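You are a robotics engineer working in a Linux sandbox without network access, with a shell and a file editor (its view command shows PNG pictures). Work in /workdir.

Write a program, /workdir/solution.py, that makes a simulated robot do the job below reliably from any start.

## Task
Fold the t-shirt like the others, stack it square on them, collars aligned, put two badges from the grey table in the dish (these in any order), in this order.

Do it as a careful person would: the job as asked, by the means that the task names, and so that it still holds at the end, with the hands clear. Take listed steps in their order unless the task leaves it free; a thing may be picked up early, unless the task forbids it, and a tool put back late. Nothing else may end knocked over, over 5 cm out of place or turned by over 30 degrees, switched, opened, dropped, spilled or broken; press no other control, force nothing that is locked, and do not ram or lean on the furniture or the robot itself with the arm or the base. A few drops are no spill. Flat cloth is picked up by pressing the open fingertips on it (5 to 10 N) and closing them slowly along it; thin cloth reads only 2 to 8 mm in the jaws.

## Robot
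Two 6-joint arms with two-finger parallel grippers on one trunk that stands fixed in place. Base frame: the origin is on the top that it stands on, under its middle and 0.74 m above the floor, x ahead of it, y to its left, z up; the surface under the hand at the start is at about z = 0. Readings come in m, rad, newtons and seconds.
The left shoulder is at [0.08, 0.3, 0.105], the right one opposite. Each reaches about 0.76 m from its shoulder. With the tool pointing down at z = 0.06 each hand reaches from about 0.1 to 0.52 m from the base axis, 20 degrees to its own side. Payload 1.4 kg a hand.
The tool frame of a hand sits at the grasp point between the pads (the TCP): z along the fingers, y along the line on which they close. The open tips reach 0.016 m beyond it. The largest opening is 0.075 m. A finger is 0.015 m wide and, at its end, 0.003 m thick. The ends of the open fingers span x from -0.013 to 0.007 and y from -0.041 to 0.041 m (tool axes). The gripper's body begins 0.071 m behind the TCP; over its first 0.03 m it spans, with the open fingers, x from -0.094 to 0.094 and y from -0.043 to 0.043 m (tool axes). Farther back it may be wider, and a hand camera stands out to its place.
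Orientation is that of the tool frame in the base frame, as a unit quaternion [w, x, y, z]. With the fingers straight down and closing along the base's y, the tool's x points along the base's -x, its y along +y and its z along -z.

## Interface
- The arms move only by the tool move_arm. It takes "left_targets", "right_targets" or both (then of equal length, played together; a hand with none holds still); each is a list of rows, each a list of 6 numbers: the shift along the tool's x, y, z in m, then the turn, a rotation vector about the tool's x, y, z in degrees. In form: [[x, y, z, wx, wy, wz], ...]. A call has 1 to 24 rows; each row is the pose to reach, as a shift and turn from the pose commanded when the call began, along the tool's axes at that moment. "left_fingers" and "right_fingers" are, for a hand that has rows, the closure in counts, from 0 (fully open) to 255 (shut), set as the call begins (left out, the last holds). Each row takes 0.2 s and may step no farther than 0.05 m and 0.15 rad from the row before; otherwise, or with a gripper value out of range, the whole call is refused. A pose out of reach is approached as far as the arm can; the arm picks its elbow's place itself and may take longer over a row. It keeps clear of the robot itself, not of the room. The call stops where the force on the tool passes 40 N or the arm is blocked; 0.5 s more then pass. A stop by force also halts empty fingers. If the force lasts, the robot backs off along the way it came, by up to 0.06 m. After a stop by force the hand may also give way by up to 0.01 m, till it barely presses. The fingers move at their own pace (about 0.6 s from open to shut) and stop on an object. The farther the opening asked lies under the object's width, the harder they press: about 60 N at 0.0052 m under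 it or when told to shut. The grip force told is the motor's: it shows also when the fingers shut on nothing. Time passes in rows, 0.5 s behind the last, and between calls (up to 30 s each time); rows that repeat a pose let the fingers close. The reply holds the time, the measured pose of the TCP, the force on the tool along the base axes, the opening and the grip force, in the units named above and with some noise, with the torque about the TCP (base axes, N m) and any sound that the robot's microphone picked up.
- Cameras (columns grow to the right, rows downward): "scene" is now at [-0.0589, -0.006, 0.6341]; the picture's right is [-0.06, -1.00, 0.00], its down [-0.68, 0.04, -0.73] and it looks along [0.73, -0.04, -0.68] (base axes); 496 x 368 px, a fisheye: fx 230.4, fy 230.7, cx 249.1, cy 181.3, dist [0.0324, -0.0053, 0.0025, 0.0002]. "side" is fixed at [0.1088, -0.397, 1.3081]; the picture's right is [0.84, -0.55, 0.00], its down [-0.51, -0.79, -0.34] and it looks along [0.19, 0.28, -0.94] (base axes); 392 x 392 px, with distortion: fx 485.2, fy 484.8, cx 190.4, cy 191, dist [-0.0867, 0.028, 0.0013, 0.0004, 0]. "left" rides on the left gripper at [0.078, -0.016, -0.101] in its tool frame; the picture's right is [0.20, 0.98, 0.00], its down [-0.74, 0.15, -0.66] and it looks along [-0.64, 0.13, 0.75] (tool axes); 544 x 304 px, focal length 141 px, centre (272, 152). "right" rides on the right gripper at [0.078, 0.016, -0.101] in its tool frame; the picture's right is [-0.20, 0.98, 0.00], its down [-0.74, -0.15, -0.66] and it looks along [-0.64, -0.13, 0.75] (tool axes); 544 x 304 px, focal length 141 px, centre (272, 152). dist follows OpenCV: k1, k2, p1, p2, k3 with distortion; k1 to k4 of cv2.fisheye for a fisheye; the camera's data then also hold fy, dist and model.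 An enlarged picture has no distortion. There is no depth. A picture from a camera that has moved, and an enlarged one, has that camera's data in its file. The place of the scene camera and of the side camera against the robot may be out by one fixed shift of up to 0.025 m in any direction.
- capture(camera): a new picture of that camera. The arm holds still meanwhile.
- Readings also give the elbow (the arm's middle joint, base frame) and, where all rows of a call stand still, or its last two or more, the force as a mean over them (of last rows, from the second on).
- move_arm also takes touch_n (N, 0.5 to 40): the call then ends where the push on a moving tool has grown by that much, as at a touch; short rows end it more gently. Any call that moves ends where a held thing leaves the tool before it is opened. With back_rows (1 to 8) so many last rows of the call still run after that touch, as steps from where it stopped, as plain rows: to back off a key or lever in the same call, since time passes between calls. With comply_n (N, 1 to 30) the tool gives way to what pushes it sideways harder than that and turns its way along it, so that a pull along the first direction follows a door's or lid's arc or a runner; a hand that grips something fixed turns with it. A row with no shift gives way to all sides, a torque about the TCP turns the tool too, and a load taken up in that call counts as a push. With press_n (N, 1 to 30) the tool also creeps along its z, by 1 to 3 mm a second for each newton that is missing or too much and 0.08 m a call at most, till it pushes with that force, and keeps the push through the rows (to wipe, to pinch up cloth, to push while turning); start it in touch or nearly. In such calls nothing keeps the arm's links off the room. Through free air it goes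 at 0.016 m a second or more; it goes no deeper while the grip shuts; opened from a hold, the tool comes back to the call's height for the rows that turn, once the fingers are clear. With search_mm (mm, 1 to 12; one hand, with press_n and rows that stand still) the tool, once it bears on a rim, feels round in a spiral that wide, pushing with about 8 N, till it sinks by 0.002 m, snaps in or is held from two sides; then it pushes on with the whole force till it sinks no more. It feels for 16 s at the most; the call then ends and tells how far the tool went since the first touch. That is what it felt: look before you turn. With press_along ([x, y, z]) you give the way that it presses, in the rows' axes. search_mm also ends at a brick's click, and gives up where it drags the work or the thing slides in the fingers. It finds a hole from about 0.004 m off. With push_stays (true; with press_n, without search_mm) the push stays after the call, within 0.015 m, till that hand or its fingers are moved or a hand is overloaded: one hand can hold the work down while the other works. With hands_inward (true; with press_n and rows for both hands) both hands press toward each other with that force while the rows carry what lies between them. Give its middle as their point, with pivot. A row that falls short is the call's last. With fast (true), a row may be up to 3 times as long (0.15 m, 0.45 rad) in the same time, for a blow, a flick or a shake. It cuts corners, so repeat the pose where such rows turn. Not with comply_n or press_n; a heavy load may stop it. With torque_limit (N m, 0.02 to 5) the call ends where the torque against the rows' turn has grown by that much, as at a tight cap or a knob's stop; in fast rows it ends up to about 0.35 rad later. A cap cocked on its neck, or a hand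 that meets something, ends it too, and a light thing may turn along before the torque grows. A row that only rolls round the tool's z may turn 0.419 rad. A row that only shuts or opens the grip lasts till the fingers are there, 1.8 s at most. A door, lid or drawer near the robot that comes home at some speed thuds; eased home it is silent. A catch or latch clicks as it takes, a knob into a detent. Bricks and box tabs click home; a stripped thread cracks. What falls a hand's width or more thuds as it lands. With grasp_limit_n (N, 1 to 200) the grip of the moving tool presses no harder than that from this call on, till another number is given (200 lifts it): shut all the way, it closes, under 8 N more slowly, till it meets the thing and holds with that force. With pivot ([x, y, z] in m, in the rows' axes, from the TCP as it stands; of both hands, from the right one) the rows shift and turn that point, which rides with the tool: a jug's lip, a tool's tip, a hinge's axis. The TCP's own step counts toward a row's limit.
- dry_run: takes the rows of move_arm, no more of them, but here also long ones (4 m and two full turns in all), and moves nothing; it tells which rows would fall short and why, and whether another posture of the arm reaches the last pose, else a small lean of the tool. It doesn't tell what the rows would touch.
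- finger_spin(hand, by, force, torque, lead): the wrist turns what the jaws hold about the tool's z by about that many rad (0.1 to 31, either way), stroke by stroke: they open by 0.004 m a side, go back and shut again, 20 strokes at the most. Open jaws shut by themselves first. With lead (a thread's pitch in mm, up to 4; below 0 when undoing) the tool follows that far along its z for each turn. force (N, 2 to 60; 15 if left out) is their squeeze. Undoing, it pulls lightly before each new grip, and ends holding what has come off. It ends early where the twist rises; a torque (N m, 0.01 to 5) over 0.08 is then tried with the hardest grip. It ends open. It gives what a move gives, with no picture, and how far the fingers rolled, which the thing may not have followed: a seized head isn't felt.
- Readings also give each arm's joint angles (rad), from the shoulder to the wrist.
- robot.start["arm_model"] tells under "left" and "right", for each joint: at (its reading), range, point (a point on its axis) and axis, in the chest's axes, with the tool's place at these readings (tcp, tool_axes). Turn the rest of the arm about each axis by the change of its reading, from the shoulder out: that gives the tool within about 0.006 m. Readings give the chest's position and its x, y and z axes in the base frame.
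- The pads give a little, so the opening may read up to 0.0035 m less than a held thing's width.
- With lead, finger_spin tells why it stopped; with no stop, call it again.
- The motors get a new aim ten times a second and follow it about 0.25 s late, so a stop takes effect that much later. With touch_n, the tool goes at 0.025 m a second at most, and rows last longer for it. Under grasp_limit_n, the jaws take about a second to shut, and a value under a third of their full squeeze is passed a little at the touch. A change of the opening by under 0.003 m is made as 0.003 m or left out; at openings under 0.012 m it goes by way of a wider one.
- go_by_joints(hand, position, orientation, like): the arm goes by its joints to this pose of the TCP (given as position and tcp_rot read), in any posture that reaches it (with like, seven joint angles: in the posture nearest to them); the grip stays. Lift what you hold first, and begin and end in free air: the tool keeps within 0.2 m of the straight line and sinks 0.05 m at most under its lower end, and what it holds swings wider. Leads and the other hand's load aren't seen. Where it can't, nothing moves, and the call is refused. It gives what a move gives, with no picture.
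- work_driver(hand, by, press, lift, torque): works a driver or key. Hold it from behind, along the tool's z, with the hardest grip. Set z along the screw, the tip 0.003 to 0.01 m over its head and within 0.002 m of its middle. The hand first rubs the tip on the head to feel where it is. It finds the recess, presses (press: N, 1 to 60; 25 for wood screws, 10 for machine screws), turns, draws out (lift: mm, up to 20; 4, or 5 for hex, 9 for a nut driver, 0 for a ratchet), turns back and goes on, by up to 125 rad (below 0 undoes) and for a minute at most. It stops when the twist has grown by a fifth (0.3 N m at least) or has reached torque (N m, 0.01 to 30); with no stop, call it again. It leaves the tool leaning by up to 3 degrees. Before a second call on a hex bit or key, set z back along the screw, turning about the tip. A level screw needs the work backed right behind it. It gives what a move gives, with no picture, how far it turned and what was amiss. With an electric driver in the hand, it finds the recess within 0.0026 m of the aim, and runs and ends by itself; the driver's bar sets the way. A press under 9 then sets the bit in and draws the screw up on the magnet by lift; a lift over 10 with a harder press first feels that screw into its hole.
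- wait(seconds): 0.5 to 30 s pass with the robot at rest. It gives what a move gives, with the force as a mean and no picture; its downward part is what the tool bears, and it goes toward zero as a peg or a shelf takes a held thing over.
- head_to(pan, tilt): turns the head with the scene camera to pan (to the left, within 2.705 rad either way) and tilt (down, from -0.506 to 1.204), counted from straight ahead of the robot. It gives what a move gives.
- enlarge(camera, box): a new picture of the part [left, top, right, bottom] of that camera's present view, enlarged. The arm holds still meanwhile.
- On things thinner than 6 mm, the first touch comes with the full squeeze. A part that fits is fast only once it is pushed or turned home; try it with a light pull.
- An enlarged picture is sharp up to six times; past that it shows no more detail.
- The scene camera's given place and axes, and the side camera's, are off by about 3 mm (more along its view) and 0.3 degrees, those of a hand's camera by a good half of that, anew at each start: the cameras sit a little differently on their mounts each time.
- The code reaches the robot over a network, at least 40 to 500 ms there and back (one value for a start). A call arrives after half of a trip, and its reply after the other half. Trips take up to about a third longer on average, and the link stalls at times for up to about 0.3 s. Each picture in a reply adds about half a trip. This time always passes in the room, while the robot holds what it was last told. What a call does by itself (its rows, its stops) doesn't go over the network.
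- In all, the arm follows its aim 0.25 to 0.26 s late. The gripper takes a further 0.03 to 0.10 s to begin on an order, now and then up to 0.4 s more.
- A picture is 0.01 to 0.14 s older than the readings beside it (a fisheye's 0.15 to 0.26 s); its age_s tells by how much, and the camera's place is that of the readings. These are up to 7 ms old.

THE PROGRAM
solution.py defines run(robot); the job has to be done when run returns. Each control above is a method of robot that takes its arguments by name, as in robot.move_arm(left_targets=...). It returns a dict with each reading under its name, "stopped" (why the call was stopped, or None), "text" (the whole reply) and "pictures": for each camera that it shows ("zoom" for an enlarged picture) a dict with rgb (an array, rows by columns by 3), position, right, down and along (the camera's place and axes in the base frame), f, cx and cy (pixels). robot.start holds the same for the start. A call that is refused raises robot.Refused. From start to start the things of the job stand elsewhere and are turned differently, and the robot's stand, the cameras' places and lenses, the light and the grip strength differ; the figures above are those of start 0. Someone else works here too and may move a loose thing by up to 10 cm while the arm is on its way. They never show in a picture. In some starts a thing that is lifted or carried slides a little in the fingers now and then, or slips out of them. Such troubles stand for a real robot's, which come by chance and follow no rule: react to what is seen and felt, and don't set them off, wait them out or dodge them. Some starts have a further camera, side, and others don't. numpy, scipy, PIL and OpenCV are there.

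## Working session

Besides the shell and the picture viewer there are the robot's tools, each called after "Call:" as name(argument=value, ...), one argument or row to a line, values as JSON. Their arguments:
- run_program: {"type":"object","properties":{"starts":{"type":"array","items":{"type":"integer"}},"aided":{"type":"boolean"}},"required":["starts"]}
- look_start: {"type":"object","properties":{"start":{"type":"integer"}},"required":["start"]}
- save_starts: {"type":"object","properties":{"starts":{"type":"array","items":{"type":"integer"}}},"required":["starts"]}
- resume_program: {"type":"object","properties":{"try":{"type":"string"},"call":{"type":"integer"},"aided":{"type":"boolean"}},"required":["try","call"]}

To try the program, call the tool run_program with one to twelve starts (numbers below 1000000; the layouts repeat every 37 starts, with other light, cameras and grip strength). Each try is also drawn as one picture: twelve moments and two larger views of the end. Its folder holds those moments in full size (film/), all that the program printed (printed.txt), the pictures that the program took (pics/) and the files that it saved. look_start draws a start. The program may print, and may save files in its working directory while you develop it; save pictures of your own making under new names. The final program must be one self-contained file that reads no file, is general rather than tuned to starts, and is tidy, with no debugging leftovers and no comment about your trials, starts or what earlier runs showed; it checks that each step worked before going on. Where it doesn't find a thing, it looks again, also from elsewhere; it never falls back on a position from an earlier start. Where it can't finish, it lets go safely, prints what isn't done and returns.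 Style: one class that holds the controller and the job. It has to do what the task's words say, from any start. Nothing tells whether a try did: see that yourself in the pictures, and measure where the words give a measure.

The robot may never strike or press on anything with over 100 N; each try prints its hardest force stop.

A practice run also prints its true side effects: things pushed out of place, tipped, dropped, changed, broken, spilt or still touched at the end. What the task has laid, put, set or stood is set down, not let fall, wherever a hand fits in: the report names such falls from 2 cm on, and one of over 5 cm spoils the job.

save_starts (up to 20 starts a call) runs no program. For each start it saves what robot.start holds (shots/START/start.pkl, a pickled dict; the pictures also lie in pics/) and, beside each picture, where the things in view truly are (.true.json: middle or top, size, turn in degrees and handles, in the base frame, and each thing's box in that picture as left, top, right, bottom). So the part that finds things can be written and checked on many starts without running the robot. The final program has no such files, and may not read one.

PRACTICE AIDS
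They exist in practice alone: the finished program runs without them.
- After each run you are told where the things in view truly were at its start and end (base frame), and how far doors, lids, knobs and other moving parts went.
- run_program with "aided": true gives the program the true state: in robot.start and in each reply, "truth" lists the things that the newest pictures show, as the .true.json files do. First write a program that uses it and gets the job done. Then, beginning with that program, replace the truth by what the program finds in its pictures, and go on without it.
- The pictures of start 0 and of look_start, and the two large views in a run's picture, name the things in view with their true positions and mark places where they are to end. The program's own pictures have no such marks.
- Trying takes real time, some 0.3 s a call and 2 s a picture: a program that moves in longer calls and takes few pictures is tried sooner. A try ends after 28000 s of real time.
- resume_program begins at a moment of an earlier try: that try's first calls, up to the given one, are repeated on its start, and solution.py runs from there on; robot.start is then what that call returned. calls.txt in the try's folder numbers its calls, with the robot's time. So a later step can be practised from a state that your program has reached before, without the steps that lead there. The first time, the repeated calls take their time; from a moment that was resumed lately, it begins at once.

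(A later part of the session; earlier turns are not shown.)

```bash
cd /workdir/src; cat f_cloth.py g_unfold.py
```

```text
    # ---------------------------------------------------------------- handling cloth

    def look_at_shirt(self, z=0.004):
        self.park()
        return self.see_shirt(z)

    def see_shirt(self, z):
        """Map masks of the shirt and of its print at this height, and how strongly creases shade it."""
        picture = self.keep('shirt', self.close_up(rectangle([0.35, self.middle + 0.03], 0, 0.58, 0.76)))
        masks = colours(picture, level(z))
        camera = picture["position"] - z * Z
        cloth = masks["cloth"] & ~box_shadow(camera, self.pile, (*PILE[:2], PILE[2] - z), PILE_MARGIN)
        parts = blobs(solid(cloth & (GRID[..., 0] < self.table_far + 0.03), 0.004))
        if not parts or area(parts[0]) < 0.008:
            raise RuntimeError("the shirt was not found")
        shade = np.log(sample(picture, level(z))[..., :2].sum(-1) + 5)
        relief = cv2.GaussianBlur(shade, (0, 0), 2) - cv2.GaussianBlur(shade, (0, 0), 8)
        inner = signed_depth(parts[0])
        self.cloth_middle = GRID[parts[0]].mean(0)
        return {**{name: mask & parts[0] for name, mask in masks.items()}, "cloth": parts[0],
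                "creases": relief[inner > min(0.05, inner.max() / 2)].std()}

    def pinch(self, grips, opening=0.04):
        """Press the open fingertips on the cloth and close them; after a miss, harder and farther in."""
        self.travel({hand: self.shifted(hand, 0.05 * Z, pose) for hand, pose in grips.items()},
                    opening=opening, height=0.12)
        for push in 6, 10, 13:
            self.move({hand: [pose] for hand, pose in grips.items()}, speed=0.15)
            self.stay(grips, 5, press_n=push)
            self.stay(grips, 1, opening=0.0)
            self.note('pinch', *[self.info(hand) for hand in grips])
            grips = {hand: self.shifted(hand, 0.007 * unit(at_height(self.cloth_middle - pose[0][:2], 0)), pose)
                     for hand, pose in grips.items() if not 0.0012 < self.gap(hand) < 0.02}
            if not grips:
                return
            self.move({hand: [self.shifted(hand, 0.03 * Z, pose)] for hand, pose in grips.items()}, opening=opening)
        raise RuntimeError("the fingers caught no cloth")

    def holds(self, hand):
        return 0.0004 < self.gap(hand) < 0.02

    def check_hold(self, hands=HANDS):
        if not all(self.holds(hand) for hand in hands):
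            raise RuntimeError("the cloth slipped out of the fingers")

    def release(self, hands=HANDS, back=0.0):
        """Let go and draw the fingers out of the cloth: straight up, or apart where the arms would meet."""
        self.stay(hands, 1, opening=max(0.028, *map(self.gap, hands)))
        out = {hand: self.shifted(hand, -back * self.rotation(hand)[:, 2] + 0.005 * Z) for hand in hands}
        for aside in 0.0, 0.04:
            paths = {hand: [pose, self.shifted(hand, 0.07 * Z + SIDE[hand] * aside * Y, pose)] for hand, pose in out.items()}
            if self.clear(paths):
                break
        with contextlib.suppress(RuntimeError):
            self.move(paths, speed=0.24)

    def corner_grips(self, middle, yaw, width, leans, forward=0.0):
        """Poses of both hands astride the two ends of an edge that lies across the yaw.

        The hands lean in from the sides to keep clear of each other, and may be tipped forward.
        """
        along, across = heading(yaw), heading(yaw + np.pi / 2)
        tip = about(across, -forward)
        return {hand: self.gripping(hand, middle + SIDE[hand] * width / 2 * across, tip @ along,
                                    tip @ (-SIDE[hand] * np.sin(lean) * across - np.cos(lean) * Z),
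                                    SIDE[hand] * across - 0.3 * along) for hand, lean in zip(HANDS, leans)}

    def carry_cloth(self, poses, speed=0.15):
        """Move both hands through pairs of poses, and check that they still hold the cloth."""
        self.move({hand: [pair[hand] for pair in poses] for hand in HANDS}, speed)
        self.check_hold()

    @staticmethod
    def measure_folded(mask):
        """Middle, yaw, length and width of a folded shirt that lies roughly along x."""
        points = GRID[mask]
        best = None
        for yaw in np.arange(-0.4, 0.4, 0.01):
            axes = about(Z, yaw)[:2, :2]
            low, high = np.percentile(points @ axes, [1, 99], axis=0)
            if best is None or np.prod(high - low) < np.prod(best[2]):
                best = at_height(axes @ (low + high) / 2, 0), yaw, high - low
        return best[0], best[1], *(best[2] / 0.98)

    # ---------------------------------------------------------------- unfolding

    def table_grip(self, hand, hold, least_tilt=0.0, roll=0.0):
        """The pose that best pinches cloth at a hold (x, y, closing direction), with the fingertips level."""
        point = np.array([min(hold[0], self.table_far - 0.018), hold[1], TIPS])
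        rolls, tilts = np.reshape(np.meshgrid(np.arange(-1.9, 1.95, 0.1), np.arange(least_tilt, 0.75, 0.06)), (2, -1))
        yaws = self.azimuth(hand, point) + rolls
        rotations = about(Z, yaws) @ about(Y, -tilts) @ DOWN
        margins = np.minimum(*(self.joints(hand, point + lift * Z, rotations)[1] for lift in (0, 0.05)))
        costs = tilts ** 2 + 0.7 * np.cos(yaws - hold[2]) ** 2 + 0.15 * (rolls - roll) ** 2
        for rotation in rotations[margins > 0.07][np.argsort(costs[margins > 0.07])]:
            if (self.off_base(hand, point, rotation) and self.wall_gap(hand, point, rotation) > 0.005
                    and not self.touches_pile(point, rotation)):
                return point - at_height(0.008 * rotation[:, 2], 0), rotation
        raise RuntimeError("the cloth lies out of the hand's reach")

    def approach(self, grips):
        return {hand: self.route(hand, grip, height=0.12) for hand, grip in grips.items()}

    def hem_line(self):
        """How near the robot the hem is laid, for the collar to stay on the table."""
        return float(np.clip(self.table_far - 0.42, 0.115, 0.155))

    def lay_ends(self, width, final):
        """Where the hands end when they lay down cloth that they hold this far apart."""
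        edge = rectangle(self.pile, self.pile[2], *PILE[:2])[:, 1].min() - PILE_MARGIN
        left = self.middle + width / 2
        if not final:
            left = min(max(left, 0.09), edge - 0.04)
        nearest = self.hem_line()
        radius = nearest + 0.01 + 0.01 * (not final)
        ends = {}
        for hand, y in zip(HANDS, (left, left - width)):
            aside = min(abs(y - self.base(hand)[1]), radius)
            ends[hand] = np.array([max(0.06 + np.sqrt(radius ** 2 - aside ** 2), nearest), y, 0.0])
        if final:
            ends["left"][0] = ends["right"][0] = max(end[0] for end in ends.values())
        ends["right"] = ends["left"] + width * unit(ends["right"] - ends["left"])
        return ends

    def over_end(self, hand, end, z, yaws):
        """The pose at this height on the slope down which a hand lays cloth; with yaws, the hands keep these."""
        ahead = np.interp(z, [0.04, 0.05, 0.11, 0.38, 0.47], [0.0, 0.05, 0.145, 0.41, 0.43])
        point = np.array([min(end[0] + ahead, 0.6), end[1], z])
        low_pitch = np.interp(distance(point, self.base(hand)), [0.12, 0.2], [-0.1, 0.4])
        pitch = np.interp(z, [0.05, 0.11, 0.38], [low_pitch, 0.5, 0.9])
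        roll = (yaws[hand] - self.azimuth(hand, point) if yaws else
                SIDE[hand] * np.interp(z, [0.04, 0.05, 0.11, 0.38], [0.7, 0.5, 0.2, 0.0]))
        for twist in sorted(np.arange(-10, 11) * 0.1, key=abs):
            pose = self.aimed(hand, point, pitch, 0.0, roll + twist)
            if self.off_base(hand, *pose):
                break
        return pose

    def hanging(self, ends, yaws):
        """The poses in which the hands hold the cloth up before they lay it down."""
        points = {hand: end + [0.46 - (ends["left"][0] + ends["right"][0]) / 2, 0, 0.49] for hand, end in ends.items()}
        return {hand: self.aimed(hand, point, 0.9, 0.0, yaws[hand] - self.azimuth(hand, point) if yaws else 0.0)
                for hand, point in points.items()}

    def kept_yaws(self, grips):
        """The hands' yaws that leave the corners untwisted once the line between them lies across the table."""
        turn = wrap(np.pi / 2 - bearing(grips["left"][0] - grips["right"][0]))
        return {hand: SIDE[hand] * np.clip(SIDE[hand] * (self.azimuth(hand, point) + self.wrist_angles(hand, point, rotation)[2]
                                                         + turn), -1.7, -0.35) for hand, (point, rotation) in grips.items()}

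    def lift_paths(self, grips, ends, yaws):
        """From two grips on the table up to where the cloth hangs between the hands."""
        stations = []
        for poses in grips, self.hanging(ends, yaws):
            left, right = (poses[hand][0] for hand in HANDS)
            stations.append(np.r_[(left + right) / 2, wrap(bearing(left - right) - np.pi / 2), distance(left, right),
                                  np.ravel([self.wrist_angles(hand, *poses[hand]) for hand in HANDS])])
        paths = {hand: [self.shifted(hand, 0.07 * Z, grips[hand])] for hand in HANDS}
        for share, z in ((0.15, 0.2), (0.4, 0.33), (0.7, 0.43), (1.0, 0.49)):
            x, y, _, turn, width, *angles = stations[0] + (stations[1] - stations[0]) * share
            for hand, wrist in zip(HANDS, (angles[:3], angles[3:])):
                point = np.array([x, y, z]) + SIDE[hand] * width / 2 * heading(turn + np.pi / 2)
                paths[hand].append(self.aimed(hand, point, *wrist))
        return paths

    def plan_lay(self, left, right, final):
        """Grips by which the hands can take the cloth at these holds and lift it; None if they cannot."""
        turn = wrap(np.pi / 2 - bearing(left - right))
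        if abs(turn) > 2.0 or distance(left, right) < 0.15:
            return None
        ends = self.lay_ends(max(distance(left, right), HEM_SPAN * final), final)
        rolls = [np.clip(-SIDE[hand] * np.pi / 2 - turn - self.azimuth(hand, hold), -1.9, 1.9) if final else -0.6 * turn
                 for hand, hold in zip(HANDS, (left, right))]
        for tilts in (0.0, 0.0), (0.6, 0.0), (0.0, 0.6), (0.6, 0.6):
            try:
                grips = {hand: self.table_grip(hand, *choice) for hand, *choice in zip(HANDS, (left, right), tilts, rolls)}
            except RuntimeError:
                continue
            lifts = self.lift_paths(grips, ends, final and self.kept_yaws(grips))
            if self.feasible({hand: path + lifts[hand] for hand, path in self.approach(grips).items()}):
                return grips
            self.note('no', tilts, self.state['text'][-200:])
        return None

    def sag(self):
        """How far the upper edge of the cloth sags between the hands."""
        left, right = (point + 0.012 * rotation[:, 2] for point, rotation in map(self.pose, HANDS))
        drops = np.arange(-0.05, 0.3, 0.003)
        points = np.linspace(left, right, 100) - drops[:, None, None] * Z
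        picture = self.keep('hang', self.close_up(np.r_[points[0], points[-1] - 0.15 * Z]))
        parts = blobs(morph(colours(picture, points)["cloth"], cv2.MORPH_OPEN, 0.004))
        if not parts:
            raise RuntimeError("no cloth hangs between the hands")
        return max(float(np.percentile(drops[np.argmax(parts[0][:, 25:75], axis=0)], 90)), 0.0)

    def lay(self, grips, final):
        """Lift the cloth by two grips, draw it taut and lay it down toward the robot; where the hands end."""
        self.pinch(grips)
        width, yaws = max(distance(*map(self.position, HANDS)), HEM_SPAN * final), final and self.kept_yaws(grips)
        self.note('yaws', yaws, [self.wrist_angles(hand, *grips[hand]).round(2).tolist() for hand in HANDS])
        self.move(self.lift_paths({hand: self.pose(hand) for hand in HANDS}, self.lay_ends(width, final), yaws), speed=0.24)
        for _ in range(4):
            self.check_hold()
            sag = self.sag()
            taut = min(width + 0.65 * sag, 0.295 if final else 0.45)
            self.note('sag', width, sag, taut)
            if taut < width + 0.02 - 0.012 * final:
                break
            width = taut
            self.carry_cloth([self.hanging(self.lay_ends(width, final), yaws)])
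        ends = self.lay_ends(width, final)
        for _ in range(8):
            path = [{hand: self.over_end(hand, ends[hand], z, yaws) for hand in HANDS} for z in (0.47, 0.38, 0.11, 0.05, 0.032)]
            if self.feasible({hand: [pair[hand] for pair in path] for hand in HANDS}):
                break
            self.note('no end', self.state['text'][-200:])
            ends = {hand: end + 0.012 * X for hand, end in ends.items()}
        self.carry_cloth(path, speed=0.2)
        self.note('laid', self.info('left'), self.info('right'))
        self.release()
        return list(ends.values())

    def draw_out(self, points):
        """Lift the cloth by the corner that stands out most and lay it down as a rope; where that corner lies."""
        reach = np.linalg.norm(points - self.base("right")[:2], axis=1)
        room = box_distance(self.pile, PILE, points)
        scores = np.linalg.norm(points - points.mean(0), axis=1) - 0.6 * points[:, 1]
        scores -= (room < 0.06) | (points[:, 0] > self.table_far)
        hand = "right" if np.any(reach < 0.58) else "left"
        if hand == "right":
            scores -= (reach > 0.61) | (reach < 0.17)
        self.pinch({hand: self.table_grip(hand, hold_at(points, points[np.argmax(scores)]))})
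        if hand == "left":
            self.let_go()
            return []
        far = np.array([min(0.46, self.table_far - 0.03), self.middle + 0.17, 0.0])
        end = np.array([0.26, self.middle - 0.25, 0.0])
        self.move({hand: [self.shifted(hand, 0.15 * Z), self.aimed(hand, at_height((self.position(hand) + far) / 2, 0.42), 0.8),
                          self.aimed(hand, far + 0.48 * Z, 1.0), self.aimed(hand, far + 0.1 * (end - far) + 0.39 * Z, 0.9),
                          self.aimed(hand, far + 0.85 * (end - far) + 0.08 * Z, 0.4),
                          self.aimed(hand, end + 0.04 * Z, 0.3)]}, speed=0.24)
        self.check_hold([hand])
        self.release([hand])
        return [end]

    def let_go(self):
        """After a mishap: lower whatever cloth hangs from the hands to the table, open them and take them away."""
        hanging = [hand for hand in HANDS if self.holds(hand) and self.position(hand)[2] > 0.12]
        others = [hand for hand in HANDS if hand not in hanging]
        if others:
            with contextlib.suppress(RuntimeError):
                self.release(others)
                self.travel({hand: self.waiting(hand, FRONT) for hand in others})
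        if hanging:
            width = min(distance(*map(self.position, HANDS)), 0.3) if len(hanging) == 2 else 0.1
            with contextlib.suppress(RuntimeError):
                self.travel({hand: self.aimed(hand, [0.28, self.middle + SIDE[hand] * width / 2, 0.06], 0.6)
                             for hand in hanging}, speed=0.2, height=0.25)
            self.release(hanging)
        for hand in HANDS:
            with contextlib.suppress(RuntimeError):
                self.unlock(hand)

    @staticmethod
    def holds_by_hem(points, pose, length, face_up):
        """Choices of holds (left, right, kind) on a shirt whose hem lies at a pose, the best first.

        The hem is to end near with the print down. The next three choices leave the print up and the hem where
        the hands take it so with ease; the others turn a shirt that lies the wrong way.
        """
        local = in_frame(pose, points)
        rim = local[(local[:, 0] < 0.02) & (np.abs(local[:, 1]) < length / 2 + 0.02)]
        hem, corners, sleeves = [], [], []
        for side in (-1, 1) if face_up else (1, -1):
            across = side * (np.max(side * rim[:, 1], initial=length / 2 - 0.02) - 0.012)
            edge = np.min(local[np.abs(local[:, 1] - across) < 0.005, 0], initial=0.03)
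            hem.append(np.r_[on_table(pose, [edge + 0.009, across]), pose[2]])
            corners.append(hold_at(points, corner_near(points, hem[-1], hem[-1][:2] - points.mean(0))))
            sleeves.append(hold_at(points, points[np.argmax(local @ [0.5, side] - (local[:, 0] < 0.7 * local[:, 0].max()))]))
        flanks = [(sleeves[0], corners[0], "flank"), (corners[1], sleeves[1], "flank")] * int(abs(wrap(pose[2])) < 0.8)
        return [(*hem, "hem"), (corners[0], sleeves[0], "side"), (sleeves[1], corners[1], "side"), (*sleeves, "sleeves"),
                *flanks, (*hem[::-1], "hem")]

    @staticmethod
    def holds_by_tips(points, ends):
        """Choices of holds on cloth that was just laid down: the newer held corner and the tip farthest away."""
        middle = points.mean(0) if len(ends) == 1 else np.mean(ends, axis=0)[:2]
        choices = []
        for end in ends[::-1]:
            corner = corner_near(points, end, end[:2] - middle)
            if len(ends) == 1:
                tip = points[np.argmax(np.linalg.norm(points - corner, axis=1))]
            else:
                tip = points[np.argmax(np.abs((points - middle) @ heading(bearing(ends[0] - ends[1]) + np.pi / 2)[:2]))]
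            old, new = hold_at(points, corner), hold_at(points, tip)
            choices += [(old, new, "new right"), (new, old, "new left")][::1 if corner[1] > tip[1] else -1]
        return choices

    def flat_pose(self, shirt):
        """The pose of a shirt that lies spread with its collar far, and how much of its hem is turned back; or None."""
        pose = centre_line(shirt, self.table_far)
        along, across = np.moveaxis(in_frame(pose, GRID), -1, 0)
        middle = shirt & (np.abs(across) < 0.12)
        turned = np.percentile(along[middle], 0.5) if middle.any() else 1.0
        core = (along > turned + 0.025) & (along < 0.385) & (GRID[..., 0] < self.table_far - 0.01)
        core &= np.abs(across) < np.interp(along, [0.3, 0.385], [0.135, 0.08])
        spread = morph(shirt_shape(pose), cv2.MORPH_DILATE, 0.025)
        self.note('flat?', pose, turned, turned < 0.3 and shirt[core].mean(), area(shirt & ~spread))
        if turned < 0.07 and core.any() and shirt[core].mean() > 0.985 and area(shirt & ~spread) < 0.002:
            return pose, turned
        return None

    def next_holds(self, view, flat, ends, laid):
        """Choices of holds for the next lay, from what shows of the shirt and how it was laid last."""
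        points, face_up = GRID[view["cloth"]], area(view["stripes"]) > 0.0005
        hem = find_hem(view["cloth"], ends)
        choices = []
        if flat:
            choices = self.holds_by_hem(points, compose(flat[0], flat[1] * X), 2 * HALF_SHIRT[0, 1], face_up)[1:-1]
        elif laid[-1:] == ["hem"] and area(view["cloth"]) > 0.1 and not (hem and hem[0][0] < self.table_far - 0.02):
            choices = self.holds_by_hem(points, np.r_[np.mean(ends, axis=0)[:2], 0], HEM_SPAN, face_up)[1:-1]
        elif hem:
            covered = abs(wrap(hem[0][2] - np.pi)) < 0.8 and area(view["print"]) < 0.0005
            choices = self.holds_by_hem(points, *hem, face_up or covered)
        choices = [choice for choice in choices if laid[-3:] != 3 * [choice[2]] and laid[-1:] != ["failed " + choice[2]]]
        if ends and not (len(laid) > 4 and all(kind.startswith("new") for kind in laid[-5:])):
            choices += self.holds_by_tips(points, ends)
        return choices

    def unfold(self):
        """Lay the shirt down by ever better corners, till it lies flat and face down with its hem near; its pose."""
        ends, laid = [], []
        for _ in range(self.rounds):
            view = self.look_at_shirt()
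            flat, leeway = laid[-1:] == ["hem"] and self.flat_pose(view["cloth"]), max(laid.count("hem") - 2, 0)
            self.note('seen', area(view["cloth"]), area(view["print"]), area(view["stripes"]), view["creases"])
            if flat and area(view["print"]) < 0.0008:
                pose, turned = flat
                placed = abs(pose[2]) < 0.2 and abs(pose[1] - self.middle) < 0.05 and pose[0] < min(0.21, self.table_far - 0.345)
                if placed and view["creases"] < 0.04 + 0.008 * leeway and turned < 0.035 + 0.01 * leeway:
                    return pose
            try:
                for left, right, kind in self.next_holds(view, flat, ends, laid):
                    grips = self.plan_lay(left, right, kind == "hem")
                    self.note('pair', left, right, kind, grips is not None, self.calls)
                    if grips:
                        ends = self.lay(grips, kind == "hem")[::-1 if kind == "new left" else 1]
                        break
                else:
                    kind = "rope"
                    ends = self.draw_out(GRID[view["cloth"]])
            except RuntimeError as error:
                self.note('trouble', error)
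                self.let_go()
                ends, kind = [], "failed " + kind
            laid.append(kind)
        raise RuntimeError("the shirt could not be laid flat")
```

```bash
cd /workdir/src; cat h_fold.py
```

```text
    # ---------------------------------------------------------------- folding

    def swing(self, hand, pose, spot, goal, twist, lean):
        """The grip at a spot of the shirt's side, and the arc that turns it over to a goal."""
        side = SIDE[hand]
        spot, goal = on_table(pose, np.array([spot, goal]) * [1, side])
        hold = np.r_[spot, pose[2] - side * twist + np.pi / 2]
        point, rotation = self.table_grip(hand, hold, 0.0, hold[2] - np.pi / 2 - self.azimuth(hand, hold))
        shift, rise = at_height(goal - spot, 0.006), 0.012 + 0.3 * distance(spot, goal)
        return [self.reachable(hand, point + shift * (1 - np.cos(angle)) / 2 + rise * np.sin(angle) * Z,
                               about(heading(pose[2]), side * lean * angle / np.pi) @ rotation)
                for angle in np.linspace(0, np.pi, 7)]

    def turn_over(self, hand, pose, local, station):
        """Pinch the shirt's side at a station along it, or a little farther out, and turn it over the fold line.

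        The hem's corner keeps its distance from the armpit, so as not to drag the sleeve along.
        """
        armpit = local[np.argmax(local[:, 1] - (np.abs(local[:, 0] - 0.215) > 0.01))]
        for farther, twist, lean in itertools.product((0.0, 0.02, 0.04), (0.0, 0.45), (0.4, 0.1)):
            along = station + farther
            spot = np.array([along, np.max(local[np.abs(local[:, 0] - along) < 0.006, 1], initial=0.1) - 0.011])
            across = min(2 * fold_line(along) + 0.008 - spot[1], spot[1] - 0.05)
            if station < 0.09:
                along = max(along, armpit[0] - np.sqrt(max(distance(spot, armpit) ** 2 - (across - armpit[1]) ** 2, 0.012)))
            with contextlib.suppress(RuntimeError):
                arc = self.swing(hand, pose, spot, [along, across], twist, lean)
                if self.feasible({hand: self.route(hand, arc[0], height=0.12) + arc[1:]}):
                    self.note('turn', hand, spot, along, across, farther, twist, lean)
                    break
                self.note('no turn', farther, twist, lean, self.state['text'][-170:])
        else:
            raise RuntimeError("the hand cannot reach the shirt's side")
        self.pinch({hand: arc[0]}, opening=0.036)
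        self.move({hand: arc[1:]}, speed=0.15)
        self.release([hand], back=0.025)

    def fold_sides(self, pose):
        """Turn the hem's corners and the sleeves of the flat shirt over, and then whatever still stands out."""
        sleeve, hem, waist = (0.26, 0.45), (-0.05, 0.09), (0.09, 0.26)
        cloth = None
        for ((low, high), leeway), hand in itertools.product(
                ((hem, 0.012), (sleeve, 0.012), (sleeve, 0.035), (hem, 0.035), (waist, 0.033)), HANDS[::-1]):
            if cloth is None:
                cloth = in_frame(pose, GRID[self.look_at_shirt()["cloth"]])
                self.note('profile', [np.percentile(cloth[np.abs(cloth[:, 0] - u) < 0.01, 1], [1, 99]).round(3).tolist() for u in (0.05, 0.12, 0.2, 0.28, 0.36) if np.any(np.abs(cloth[:, 0] - u) < 0.01)], self.shirt(), self.calls)
            local = cloth * [1, SIDE[hand]]
            beyond = local[(local[:, 1] > fold_line(local[:, 0]) + leeway) & (local[:, 0] > low) & (local[:, 0] < high)]
            if len(beyond) > 40:
                station = (beyond[np.argmax(beyond @ [0.4, 1]), 0] - 0.004 if low > 0.2 else
                           beyond[:, 0].mean() if low > 0 else beyond[:, 0].min() + 0.035)
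                self.turn_over(hand, pose, local, station)
                cloth = None

    def look_at_strip(self):
        """Pose (middle, yaw), length and width of the shirt with its sides folded."""
        middle, yaw, length, width = self.measure_folded(self.look_at_shirt(0.008)["cloth"])
        self.note('strip', middle, yaw, length, width, self.calls)
        if length < 0.3 or width > 0.235:
            raise RuntimeError("the shirt does not lie as a strip")
        return np.r_[middle[:2], yaw], length, width

    def pull_strip(self):
        """Draw the strip toward the robot by its hem, if its shoulders hang over the table's edge."""
        strip, length, _ = self.look_at_strip()
        hem = on_table(strip, [0.012 - length / 2, 0])
        way = min(hem[0] + 0.425 - self.table_far, hem[0] - 0.095)
        if way > 0.02:
            self.pinch({"right": self.table_grip("right", np.r_[hem, strip[2]], 0.5)})
            self.move({"right": [self.shifted("right", 0.008 * Z - way * heading(strip[2]))]}, speed=0.1)
            self.release(["right"])

    def fold_in_half(self):
        """Lift the shoulders of the folded strip and lay them over its hem."""
        strip, length, width = self.look_at_strip()
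        middle, yaw, along = at_height(strip, 0), strip[2], heading(strip[2])
        edge = middle + min(length / 2 - 0.018, (self.table_far - 0.018 - middle[0]) / along[0]) * along
        span = min(width, 0.19) - 0.035
        self.pinch(self.corner_grips(edge + (TIPS + 0.002) * Z, yaw, span, (0.7, 0.7)))
        span += 0.008
        self.carry_cloth([self.corner_grips(edge + z * Z, yaw, span, (0.6, 0.6), forward)
                          for z, forward in ((0.12, 0.3), (0.25, 0.7))])
        lying = in_frame(strip, GRID[self.see_shirt(0.008)["cloth"]])
        hem = np.percentile(lying[:, 0], 0.5)
        aside = np.mean(np.percentile(lying[lying[:, 0] < hem + 0.07, 1], [2, 98]))
        self.note('hem', hem, aside)
        end = at_height(on_table(strip, [hem + length - 0.436, aside]), 0)
        self.carry_cloth([self.corner_grips(end + ahead * along + z * Z, yaw, span, (lean, lean), forward)
                          for ahead, z, lean, forward in ((0.17, 0.2, 0.5, 0.9), (0.07, 0.125, 0.45, 1.0), (0.0, 0.06, 0.4, 1.0))])
        self.release(back=0.03)

    def look_at_package(self):
        """Pose, length and width of the folded shirt and the pose of its print, if it is folded like the others."""
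        view = self.look_at_shirt(0.012)
        middle, yaw, length, width = self.measure_folded(view["cloth"])
        pose, mark = np.r_[middle[:2], yaw], print_pose(view, view["cloth"])
        local = in_frame(pose, GRID[view["cloth"]])
        stations = np.arange(0.045 - length / 2, length / 2 - 0.01, 0.01)
        sides = np.array([np.abs(np.percentile(local[np.abs(local[:, 0] - along) < 0.006, 1], [0, 100])) for along in stations])
        bulge = np.max(sides.max(0) - np.median(sides, axis=0))
        fill, (ahead, aside, skew) = area(view["cloth"]) / length / width, relative(pose, mark)
        self.note('package', pose, length, width, 'fill', fill, 'bulge', bulge, 'letters', ahead + length / 2, aside, skew, area(view["stripes"]), area(view["letters"]), self.shirt(), self.calls)
        if not (0.19 < length < 0.26 and 0.15 < width < 0.22 and fill > 0.85 and abs(aside) < 0.03 and bulge < 0.03):
            raise RuntimeError("the shirt is not folded neatly")
        return pose, length, width, mark

    def stack(self):
        """Lift the folded shirt by the corners of its fold and draw it onto the pile."""
        pose, length, width, mark = self.look_at_package()
        yaw, inset, span, leans = pose[2], 0.018, width - 0.036, (0.2, 0.7)
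        edge = at_height(pose, 0) + (length / 2 - inset) * heading(yaw)
        self.pinch(self.corner_grips(edge + (TIPS + 0.002) * Z, yaw, span, leans), opening=0.05)
        span += 0.008
        self.carry_cloth([self.corner_grips(edge - back * heading(yaw) + z * Z, yaw, span, leans, forward)
                          for back, z, forward in ((0.01, 0.1, 0.1), (0.06, 0.19, 0.3), (0.12, 0.3, 0.5))])
        self.keep('hang', self.close_up([[0.3, y, z] for y in (-0.2, 0.35) for z in (0, 0.4)]))

        def over_pile(ahead, z, forward):
            spot = at_height(self.pile, PILE[2] + z) + ahead * heading(self.pile[2])
            return self.corner_grips(spot, self.pile[2], span, leans, forward)

        near, far = -PILE[0] / 2 - PILE_MARGIN, length / 2 - inset - 0.016
        self.carry_cloth([over_pile(near - 0.015, 0.24, 0.5), over_pile(near - 0.015, 0.19, 0.4)])
        self.keep('hang', self.close_up([[0.3, y, z] for y in (0.0, 0.45) for z in (0, 0.35)]))
        self.stacked = True
        self.carry_cloth([over_pile(near + 0.06, 0.155, 0.3), over_pile(near + 0.14, 0.095, 0.1),
                          over_pile(far, TIPS + 0.008, 0.0)], speed=0.12)
        self.note('laid', self.info('left'), self.info('right'))
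        self.release(back=0.02)
        self.check_stack(relative(mark, pose))

    def check_stack(self, middle):
        """See that the shirt, whose middle lies so against its print, is square on the pile, with nothing hanging down."""
        self.park()
        picture = self.keep('stack', self.close_up(rectangle(self.pile, 0, 0.4, 0.4) + 0.05 * Z))
        size = (*PILE[:2], PILE[2] + PACKAGE_HEIGHT)
        bounds = box_shadow(picture["position"], self.pile, size, PILE_MARGIN + 0.02)
        stray = solid(colours(picture, level(0))["cloth"], 0.004) & ~bounds & (GRID[..., 0] < self.table_far + 0.08)
        mark = print_pose(colours(picture, level(size[2])), filled(rectangle(self.pile, 0, 0.3, 0.3)))
        self.pile_by_print = relative(mark, self.pile)
        offset = relative(self.pile, compose(mark, middle))
        self.note('stacked', area(stray), offset, self.pile, self.slabs(), self.shirt(), [t['centre'] for t in self.true('yellow t-shirt')])
        if area(stray) > 0.002 or np.any(np.abs(offset) > [0.04, 0.04, 0.3]):
            raise RuntimeError("the shirt does not lie square on the pile")

    def unstack(self):
        """Take the shirt off the pile again."""
        self.park()
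        try:
            self.see_shirt(0.004)
        except RuntimeError:
            self.cloth_middle = self.pile[:2]
            self.pinch({"left": self.aimed("left", at_height(self.pile, PILE[2] + TIPS + 0.008))})
            self.move({"left": [self.aimed("left", at_height(self.pile, 0.42), 0.7)]})
            self.let_go()
        else:
            self.draw_out(GRID[self.see_shirt(0.004)["cloth"]])
        self.stacked, self.pile_by_print = False, None

    # ---------------------------------------------------------------- the job

    def make_room(self):
        """Slide the pile aside if the spread shirt would reach it."""
        pile = self.look_at_pile()
        spread = morph(shirt_shape(np.array([self.hem_line() - 0.02, self.middle, 0.0])), cv2.MORPH_DILATE, 0.025)
        if area(spread & filled(rectangle(pile, pile[2], *np.add(PILE[:2], 2 * PILE_MARGIN)))) > 0.001:
            goal = np.array([0.28, min(self.middle + 0.335, self.table_left - 0.19), 0.0])
            self.shift_pile(goal, [0.035, 0.022, 0.25], np.zeros_like(spread))

    def fetch_pile(self):
        """Slide the pile to where both hands reach over it."""
        package = self.look_at_shirt(0.012)["cloth"]
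        goal = np.array([0.39, np.clip(GRID[package][:, 1].max() + 0.14, 0.24, 0.3), -0.08])
        self.shift_pile(goal, [0.028, 0.045, 0.3], morph(package, cv2.MORPH_DILATE, 0.015))

    def return_pile(self):
        if self.pile_home is not None:
            self.shift_pile(self.pile_home, [0.025, 0.025, 0.25], np.zeros(GRID.shape[:2], bool))

    def attempt(self, step, *arguments, tries=3):
        """Carry out a step; after a failure let go and begin it again."""
        for remaining in reversed(range(tries)):
            try:
                return step(*arguments)
            except RuntimeError as error:
                print(f"{step.__name__}: {error}")
                self.note('FAIL', step.__name__, error)
                self.let_go()
                if not remaining:
                    raise

    def fold_and_stack(self):
        if self.stacked:
            self.attempt(self.unstack)
        self.attempt(self.make_room)
        self.attempt(self.clear_table)
        pose = self.unfold()
        self.note('unfolded', self.calls)
        self.attempt(self.fold_sides, pose)
        self.attempt(self.pull_strip)
        self.attempt(self.fold_in_half, tries=2)
        self.look_at_package()
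        self.attempt(self.fetch_pile)
        self.note('stacking', self.calls)
        self.attempt(self.stack, tries=2)

    def work(self):
        """Do the job, and tell what is left undone."""
        try:
            self.attempt(self.survey)
        except RuntimeError:
            print("Nothing is done: the table and the pile were not found.")
            return
        for step, undone in ((self.fold_and_stack, "the shirt is not folded and stacked"),
                             (self.return_pile, "the pile is not back in its place"),
                             (self.return_dish, "the dish is not back in its place"),
                             (self.put_badges, "the two badges are not in the dish"),
                             (self.park, "the hands are not back at rest")):
            try:
                self.attempt(step, tries=self.tries if step == self.fold_and_stack else 3)
            except RuntimeError:
                print(f"Not done: {undone}.")
```

```bash
cd /workdir/src; cat b_motion.py
```

```text
class ShirtJob:
    """Controller and job. A step that fails raises RuntimeError, and is then tried afresh."""

    def __init__(self, robot):
        self.robot = robot
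        self.state = dict(robot.start)
        self.mirror = 1
        self.camera_shift = np.zeros(3)
        self.overview = None
        self.table_far = self.table_left = self.table_right = None
        self.middle = 0.0           # y of the line along which the shirt is laid out
        self.pile = None            # (x, y, yaw) of the pile as last seen
        self.pile_home = None       # where the pile lay before it was moved
        self.push_height = 0.0285   # of the TCP when the fingertips clear the table and meet the pile's lowest shirt
        self.dish_home = None       # where the dish stood before it was moved
        self.dish_yaw = 0.0         # followed from look to look, as the dish's two ends are alike
        self.cloth_middle = None    # of the shirt as last seen
        self.stacked = False
        self.pile_by_print = None   # the pile's pose, told from the print of the shirt that was stacked on it

    # ---------------------------------------------------------------- readings and kinematics

    def call(self, control, **arguments):
        try:
            reply = getattr(self.robot, control)(**arguments)
        except self.robot.Refused as refusal:
            raise RuntimeError(f"{control} was refused: {refusal}") from refusal
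        self.state.update(reply)
        return reply

    def real(self, hand):
        return hand if self.mirror > 0 else OTHER[hand]

    def flip(self):
        return np.diag([1.0, self.mirror, 1.0])

    def position(self, hand):
        return self.flip() @ self.state[self.real(hand) + "_position"]

    def rotation(self, hand):
        w, x, y, z = self.state[self.real(hand) + "_tcp_rot"]
        return self.flip() @ Rotation.from_quat([x, y, z, w]).as_matrix() @ self.flip()

    def pose(self, hand):
        return self.position(hand), self.rotation(hand)

    def gap(self, hand):
        return self.state[self.real(hand) + "_finger_gap"]

    @staticmethod
    def base(hand):
        return np.array([0.06, 0.3 * SIDE[hand], 0.0])

    def azimuth(self, hand, point):
        return bearing(point - self.base(hand))

    def polar(self, hand, radius, azimuth, z):
        return self.base(hand) + radius * heading(azimuth) + z * Z

    def joints(self, hand, point, rotation):
        """Joint angles for tool poses, and how far they stay from the arm's limits."""
        wrist = point - rotation @ [0.044, 0.0, 0.1665] - self.base(hand)
        radius = np.hypot(wrist[..., 0], wrist[..., 1])
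        azimuth = np.arctan2(wrist[..., 1], wrist[..., 0])
        local = about(Z, -azimuth) @ rotation
        pitch = np.arctan2(local[..., 0, 2], -local[..., 2, 2])
        out = radius - 0.02 - 0.0738 * np.sin(pitch)
        up = wrist[..., 2] - 0.105 + 0.0738 * np.cos(pitch)
        upper, fore = 0.264, 0.2523
        cosine = (out ** 2 + up ** 2 - upper ** 2 - fore ** 2) / (2 * upper * fore)
        bend = np.arccos(np.clip(cosine, -1, 1))
        shoulder = np.arctan2(out, up) - np.arctan2(fore * np.sin(bend), upper + fore * np.cos(bend))
        elbow = bend + 0.2403
        axis = local[..., 0, :] * np.cos(pitch)[..., None] + local[..., 2, :] * np.sin(pitch)[..., None]
        angles = np.stack([azimuth, shoulder, elbow, np.pi - pitch - shoulder - elbow,
                           np.pi / 2 + np.arcsin(np.clip(local[..., 1, 2], -1, 1)),
                           np.arctan2(axis[..., 1], -axis[..., 0])], -1)
        margin = np.minimum(angles - JOINT_LOW, JOINT_HIGH - angles).min(-1)
        least_bend = np.interp(point[..., 2], [0.2, 0.4], [0.3, 0.55])
        margin = np.minimum(margin, np.where(cosine < 1, bend - least_bend, -cosine))
        return angles, np.minimum(margin, 5 * (radius - 0.05))

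    def off_base(self, hand, point, rotation):
        """Whether the wrist and the camera stay clear of the arm's own base."""
        radii = np.linalg.norm((bulk(point, rotation) - self.base(hand))[..., :2], axis=-1)
        return (radii[..., 6] > 0.162) & (radii[..., 4] > 0.1)

    def wall_gap(self, hand, point, rotation):
        """How far the hand, its camera and the elbow stay from a wall behind the table's left end."""
        if hand == "right" or self.table_left is None:
            return 1.0
        azimuth, shoulder = np.moveaxis(self.joints(hand, point, rotation)[0], -1, 0)[:2]
        elbow = self.base(hand)[1] + (0.02 + 0.264 * np.sin(shoulder)) * np.sin(azimuth)
        parts = bulk(point, rotation)[..., 1] + HAND_BULK[:, 3]
        return self.table_left + 0.008 - np.maximum(parts.max(-1), elbow + 0.06)

    def touches_pile(self, point, rotation):
        balls = bulk(point, rotation)
        beside = np.maximum([box_distance(self.pile, PILE, balls) - PILE_MARGIN, balls[:, 2] - PILE[2]], 0)
        return np.any(np.hypot(*beside) < HAND_BULK[:, 3])

    def reachable(self, hand, point, rotation):
        """The pose, rolled and then tilted in the arm's plane by as little as brings it within reach."""
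        point = np.array(point, float)
        roll = self.joints(hand, point, rotation)[0][5]
        rotation = rotation @ about(Z, np.clip(roll, -1.97, 1.97) - roll)
        tilts = np.arange(-0.8, 2.0, 0.02)
        choices = about(heading(self.azimuth(hand, point) - np.pi / 2), tilts) @ rotation
        margin = self.joints(hand, point, choices)[1]
        return point, choices[np.argmin(np.where(margin > 0.06, np.abs(tilts), 10 - margin))]

    def aimed(self, hand, point, pitch=0.0, lean=0.0, roll=0.0):
        """A pose told by the tool's angles against the arm's plane."""
        point = np.array(point, float)
        wrist = Rotation.from_euler("YXZ", [-pitch, lean, roll]).as_matrix()
        return self.reachable(hand, point, about(Z, self.azimuth(hand, point)) @ wrist @ DOWN)

    def wrist_angles(self, hand, point, rotation):
        local = about(Z, -self.azimuth(hand, point)) @ rotation @ DOWN
        return Rotation.from_matrix(local).as_euler("YXZ") * [-1, 1, 1]

    def gripping(self, hand, point, closing, along=-Z, camera=None):
        """A pose told by the fingers' direction and the line on which they close."""
        point, along = np.array(point, float), unit(along)
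        closing = unit(closing - along * (closing @ along))
        choices = [np.c_[np.cross(way, along), way, along] for way in (closing, -closing)]
        if camera is None:
            camera = self.base(hand) - at_height(point, 0)
        return self.reachable(hand, point, max(choices, key=lambda rotation: rotation[:, 0] @ camera))

    # ---------------------------------------------------------------- motion

    def rows(self, paths, speed):
        """Paths of poses, one for each moving hand, cut into rows that are played together."""
        most_turn = 0.28 if speed > 0.24 else 0.135
        rows = {hand: [self.pose(hand)] for hand in paths}

        def turn(start, end):
            return Rotation.from_matrix(end[1] @ start[1].T).as_rotvec()

        def between(start, end, share):
            rotation = Rotation.from_rotvec(turn(start, end) * share).as_matrix() @ start[1]
            return start[0] + (end[0] - start[0]) * share, rotation

        def shares(starts, ends):
            count = max(max(np.linalg.norm(ends[hand][0] - starts[hand][0]) / (speed * ROW_TIME),
                            np.linalg.norm(turn(starts[hand], ends[hand])) / most_turn) for hand in paths)
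            count = max(1, int(np.ceil(count - 0.03)))
            return np.arange(1, count + 1) / count

        for goals in zip(*paths.values()):
            starts = {hand: rows[hand][-1] for hand in paths}
            goals = {hand: self.reachable(hand, *goal) for hand, goal in zip(paths, goals)}
            for share in shares(starts, goals):
                last = {hand: rows[hand][-1] for hand in paths}
                step = {hand: self.reachable(hand, *between(starts[hand], goals[hand], share)) for hand in paths}
                for part in shares(last, step):
                    for hand in paths:
                        rows[hand].append(between(last[hand], step[hand], part))
        return {hand: poses[1:] for hand, poses in rows.items()}

    def targets(self, start, poses):
        """Poses as the shifts and turns that the robot takes, counted from a starting pose."""
        origin, axes = start
        signs = np.array([1, self.mirror, 1, self.mirror, 1, self.mirror])
        targets, last = [], np.zeros(3)
        for point, rotation in poses:
            turn = Rotation.from_matrix(axes.T @ rotation).as_rotvec(degrees=True)
            last = min(turn, turn - 360 * unit(turn), key=lambda choice: np.linalg.norm(choice - last))
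            targets.append((signs * np.r_[axes.T @ (point - origin), last]).tolist())
        return targets

    def fingers(self, hands, opening):
        if opening is None:
            return {}
        return {self.real(hand) + "_fingers": int(255 * (1 - opening / FULL_OPENING)) for hand in hands}

    def move(self, paths, speed=0.2, opening=None, skips=3, **options):
        """Play the paths and check that the hands got there. A few rows that fall short are skipped."""
        rows = self.rows(paths, speed)
        for hand in paths:
            if min(self.wall_gap(hand, *pose) for pose in rows[hand]) < min(self.wall_gap(hand, *self.pose(hand)), 0) - 0.005:
                raise RuntimeError("the arm would come too near the wall")
        starts, count = {hand: self.pose(hand) for hand in paths}, len(rows[next(iter(paths))])
        for first in range(0, count, 24):
            targets = {self.real(hand) + "_targets": self.targets(starts[hand], rows[hand][first:first + 24]) for hand in paths}
            stopped = self.call("move_arm", **targets, **options, **self.fingers(paths, opening), fast=speed > 0.24)["stopped"]
            if stopped:
                self.note('stop', *[self.info(hand) for hand in paths])
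                raise RuntimeError(f"the arm stopped: {stopped}")
            starts = {hand: rows[hand][first:first + 24][-1] for hand in paths}
            lags = [max(self.lag(hand, *rows[hand][row]) for hand in paths) for row in range(first, min(first + 24, count))]
            if lags[-1] > 0.03:
                self.note('short', skips, np.argmin(lags), len(lags), *[self.info(hand) for hand in paths], [l for l in self.state['text'].split(chr(10)) if 'short' in l])
                rest = {hand: rows[hand][first + np.argmin(lags) + 1:] for hand in paths}
                if not skips or not all(rest.values()):
                    raise RuntimeError("the arm fell short")
                self.move(rest, speed, opening, skips - 1, **options)
                return

    def lag(self, hand, point, rotation):
        return max(np.linalg.norm(self.position(hand) - point), 0.06 * np.linalg.norm(self.rotation(hand) - rotation))

    def stay(self, hands, count, opening=None, **options):
        """Rows that stand still, for the fingers to move or the tool to press."""
        options.update({self.real(hand) + "_targets": [[0.0] * 6] * count for hand in hands})
        return self.call("move_arm", **options, **self.fingers(hands, opening))

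    def feasible(self, paths):
        """Whether the arms can follow these paths within their limits, off the wall and well clear of each other."""
        inward = 0.006 * (len(paths) - 1) * Y
        return (all(self.joints(hand, *pose)[1] > 0.03 and self.wall_gap(hand, *pose) > 0
                    for hand in paths for pose in paths[hand])
                and self.clear({hand: [(point - SIDE[hand] * inward, rotation) for point, rotation in path]
                                for hand, path in paths.items()}))

    def clear(self, paths):
        """Whether the arms can follow these paths without meeting the robot itself."""
        rows = {self.real(hand) + "_targets": self.targets(self.pose(hand), paths[hand]) for hand in paths}
        return "fall short" not in self.call("dry_run", **rows)["text"]

    def route(self, hand, goal, start=None, height=0.13):
        """A way to a pose: up to a safe height, round the arm's base, and down."""
        start = start or self.pose(hand)
        ends = [np.r_[distance(point, self.base(hand)), self.azimuth(hand, point), max(point[2], height),
                      self.wrist_angles(hand, point, rotation)] for point, rotation in (start, goal)]
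        path = [self.reachable(hand, at_height(start[0], ends[0][2]), start[1])]
        for share in (0.25, 0.5, 0.75):
            radius, azimuth, z, *angles = ends[0] + (ends[1] - ends[0]) * share
            path.append(self.off_wall(hand, self.aimed(hand, self.polar(hand, max(radius, 0.24), azimuth, z), *angles), 0.025))
        return path + [self.reachable(hand, at_height(goal[0], ends[1][2]), goal[1]), goal]

    def travel(self, goals, speed=0.4, opening=None, height=0.13):
        """Take the hands to their goals: together, or one by one where they would meet."""
        paths = {hand: self.route(hand, goal, height=height) for hand, goal in goals.items()}
        if any(self.wall_gap(hand, *goal) < 0.03 for hand, goal in goals.items()):
            speed = min(speed, 0.15)
        if len(paths) == 1 or self.clear(paths):
            self.move(paths, speed, opening)
        else:
            for hand in sorted(paths, key=lambda hand: not self.clear({hand: paths[hand]})):
                self.move({hand: paths[hand]}, speed, opening)

    def shifted(self, hand, shift, pose=None):
        point, rotation = pose or self.pose(hand)
        return self.reachable(hand, point + shift, rotation)

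    def off_wall(self, hand, pose, gap):
        return self.shifted(hand, min(self.wall_gap(hand, *pose) - gap, 0) * Y, pose)

    def lower(self, hand, pose):
        """Bring a hand down to a pose, stopping at a touch; whether it got there."""
        for rise, options in (0.045, {"speed": 0.15}), *[(0.0, {"speed": 0.04, "touch_n": 14})] * 2:
            try:
                self.move({hand: [self.shifted(hand, rise * Z, pose)]}, **options)
            except RuntimeError:
                self.note('touched', self.info(hand))
            if self.position(hand)[2] < pose[0][2] + 0.008:
                return True
        return False

    def waiting(self, hand, stance):
        radius, azimuth, z, pitch = stance
        return self.aimed(hand, self.polar(hand, radius, azimuth * SIDE[hand], z), pitch)

    def park(self, left=FRONT, right=ASIDE):
        """Both hands to their waiting places."""
        goals = {hand: self.waiting(hand, stance) for hand, stance in zip(HANDS, (left, right))}
        goals = {hand: goal for hand, goal in goals.items() if np.linalg.norm(self.position(hand) - goal[0]) > 0.03}
        if goals:
            self.travel(goals)

    def unlock(self, hand):
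        """Bring an arm whose elbow has snapped through back to its usual posture."""
        if self.state[self.real(hand) + "_joint angles"][3] < 0.35:
            point, rotation = self.waiting(hand, FRONT)
            x, y, z, w = Rotation.from_matrix(self.flip() @ rotation @ self.flip()).as_quat().tolist()
            self.call("go_by_joints", hand=self.real(hand), position=(self.flip() @ point).tolist(),
                      orientation=[w, x, y, z], like=[0.0, 0.0, 0.0, 1.57, 1.34, 1.57, 0.0])

    def placed(self, picture, shift):
        """The picture with its camera corrected and mirrored into the planning frame."""
        axes = {axis: self.flip() @ picture[axis] for axis in ("right", "down", "along")}
        return {**picture, **axes, "position": self.flip() @ (picture["position"] + shift)}

    def scene(self):
        """The head camera's whole view."""
        self.overview = self.call("capture", camera="scene")["pictures"]["scene"]
        return self.placed(self.overview, self.camera_shift)

    def close_up(self, points):
        """An enlarged picture of the part of the head camera's view that holds these points."""
        pixels = project(self.placed(self.overview, self.camera_shift), points)
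        size = np.array(self.overview["rgb"].shape[1::-1])
        box = np.r_[np.clip(pixels.min(0), 0, size - 8), np.clip(pixels.max(0), 8, size)]
        reply = self.call("enlarge", camera="scene", box=[int(edge) for edge in box])
        return self.placed(reply["pictures"]["zoom"], self.camera_shift)

    def hand_view(self, hand):
        name = self.real(hand)
        return self.placed(self.call("capture", camera=name)["pictures"][name], 0.0)
```

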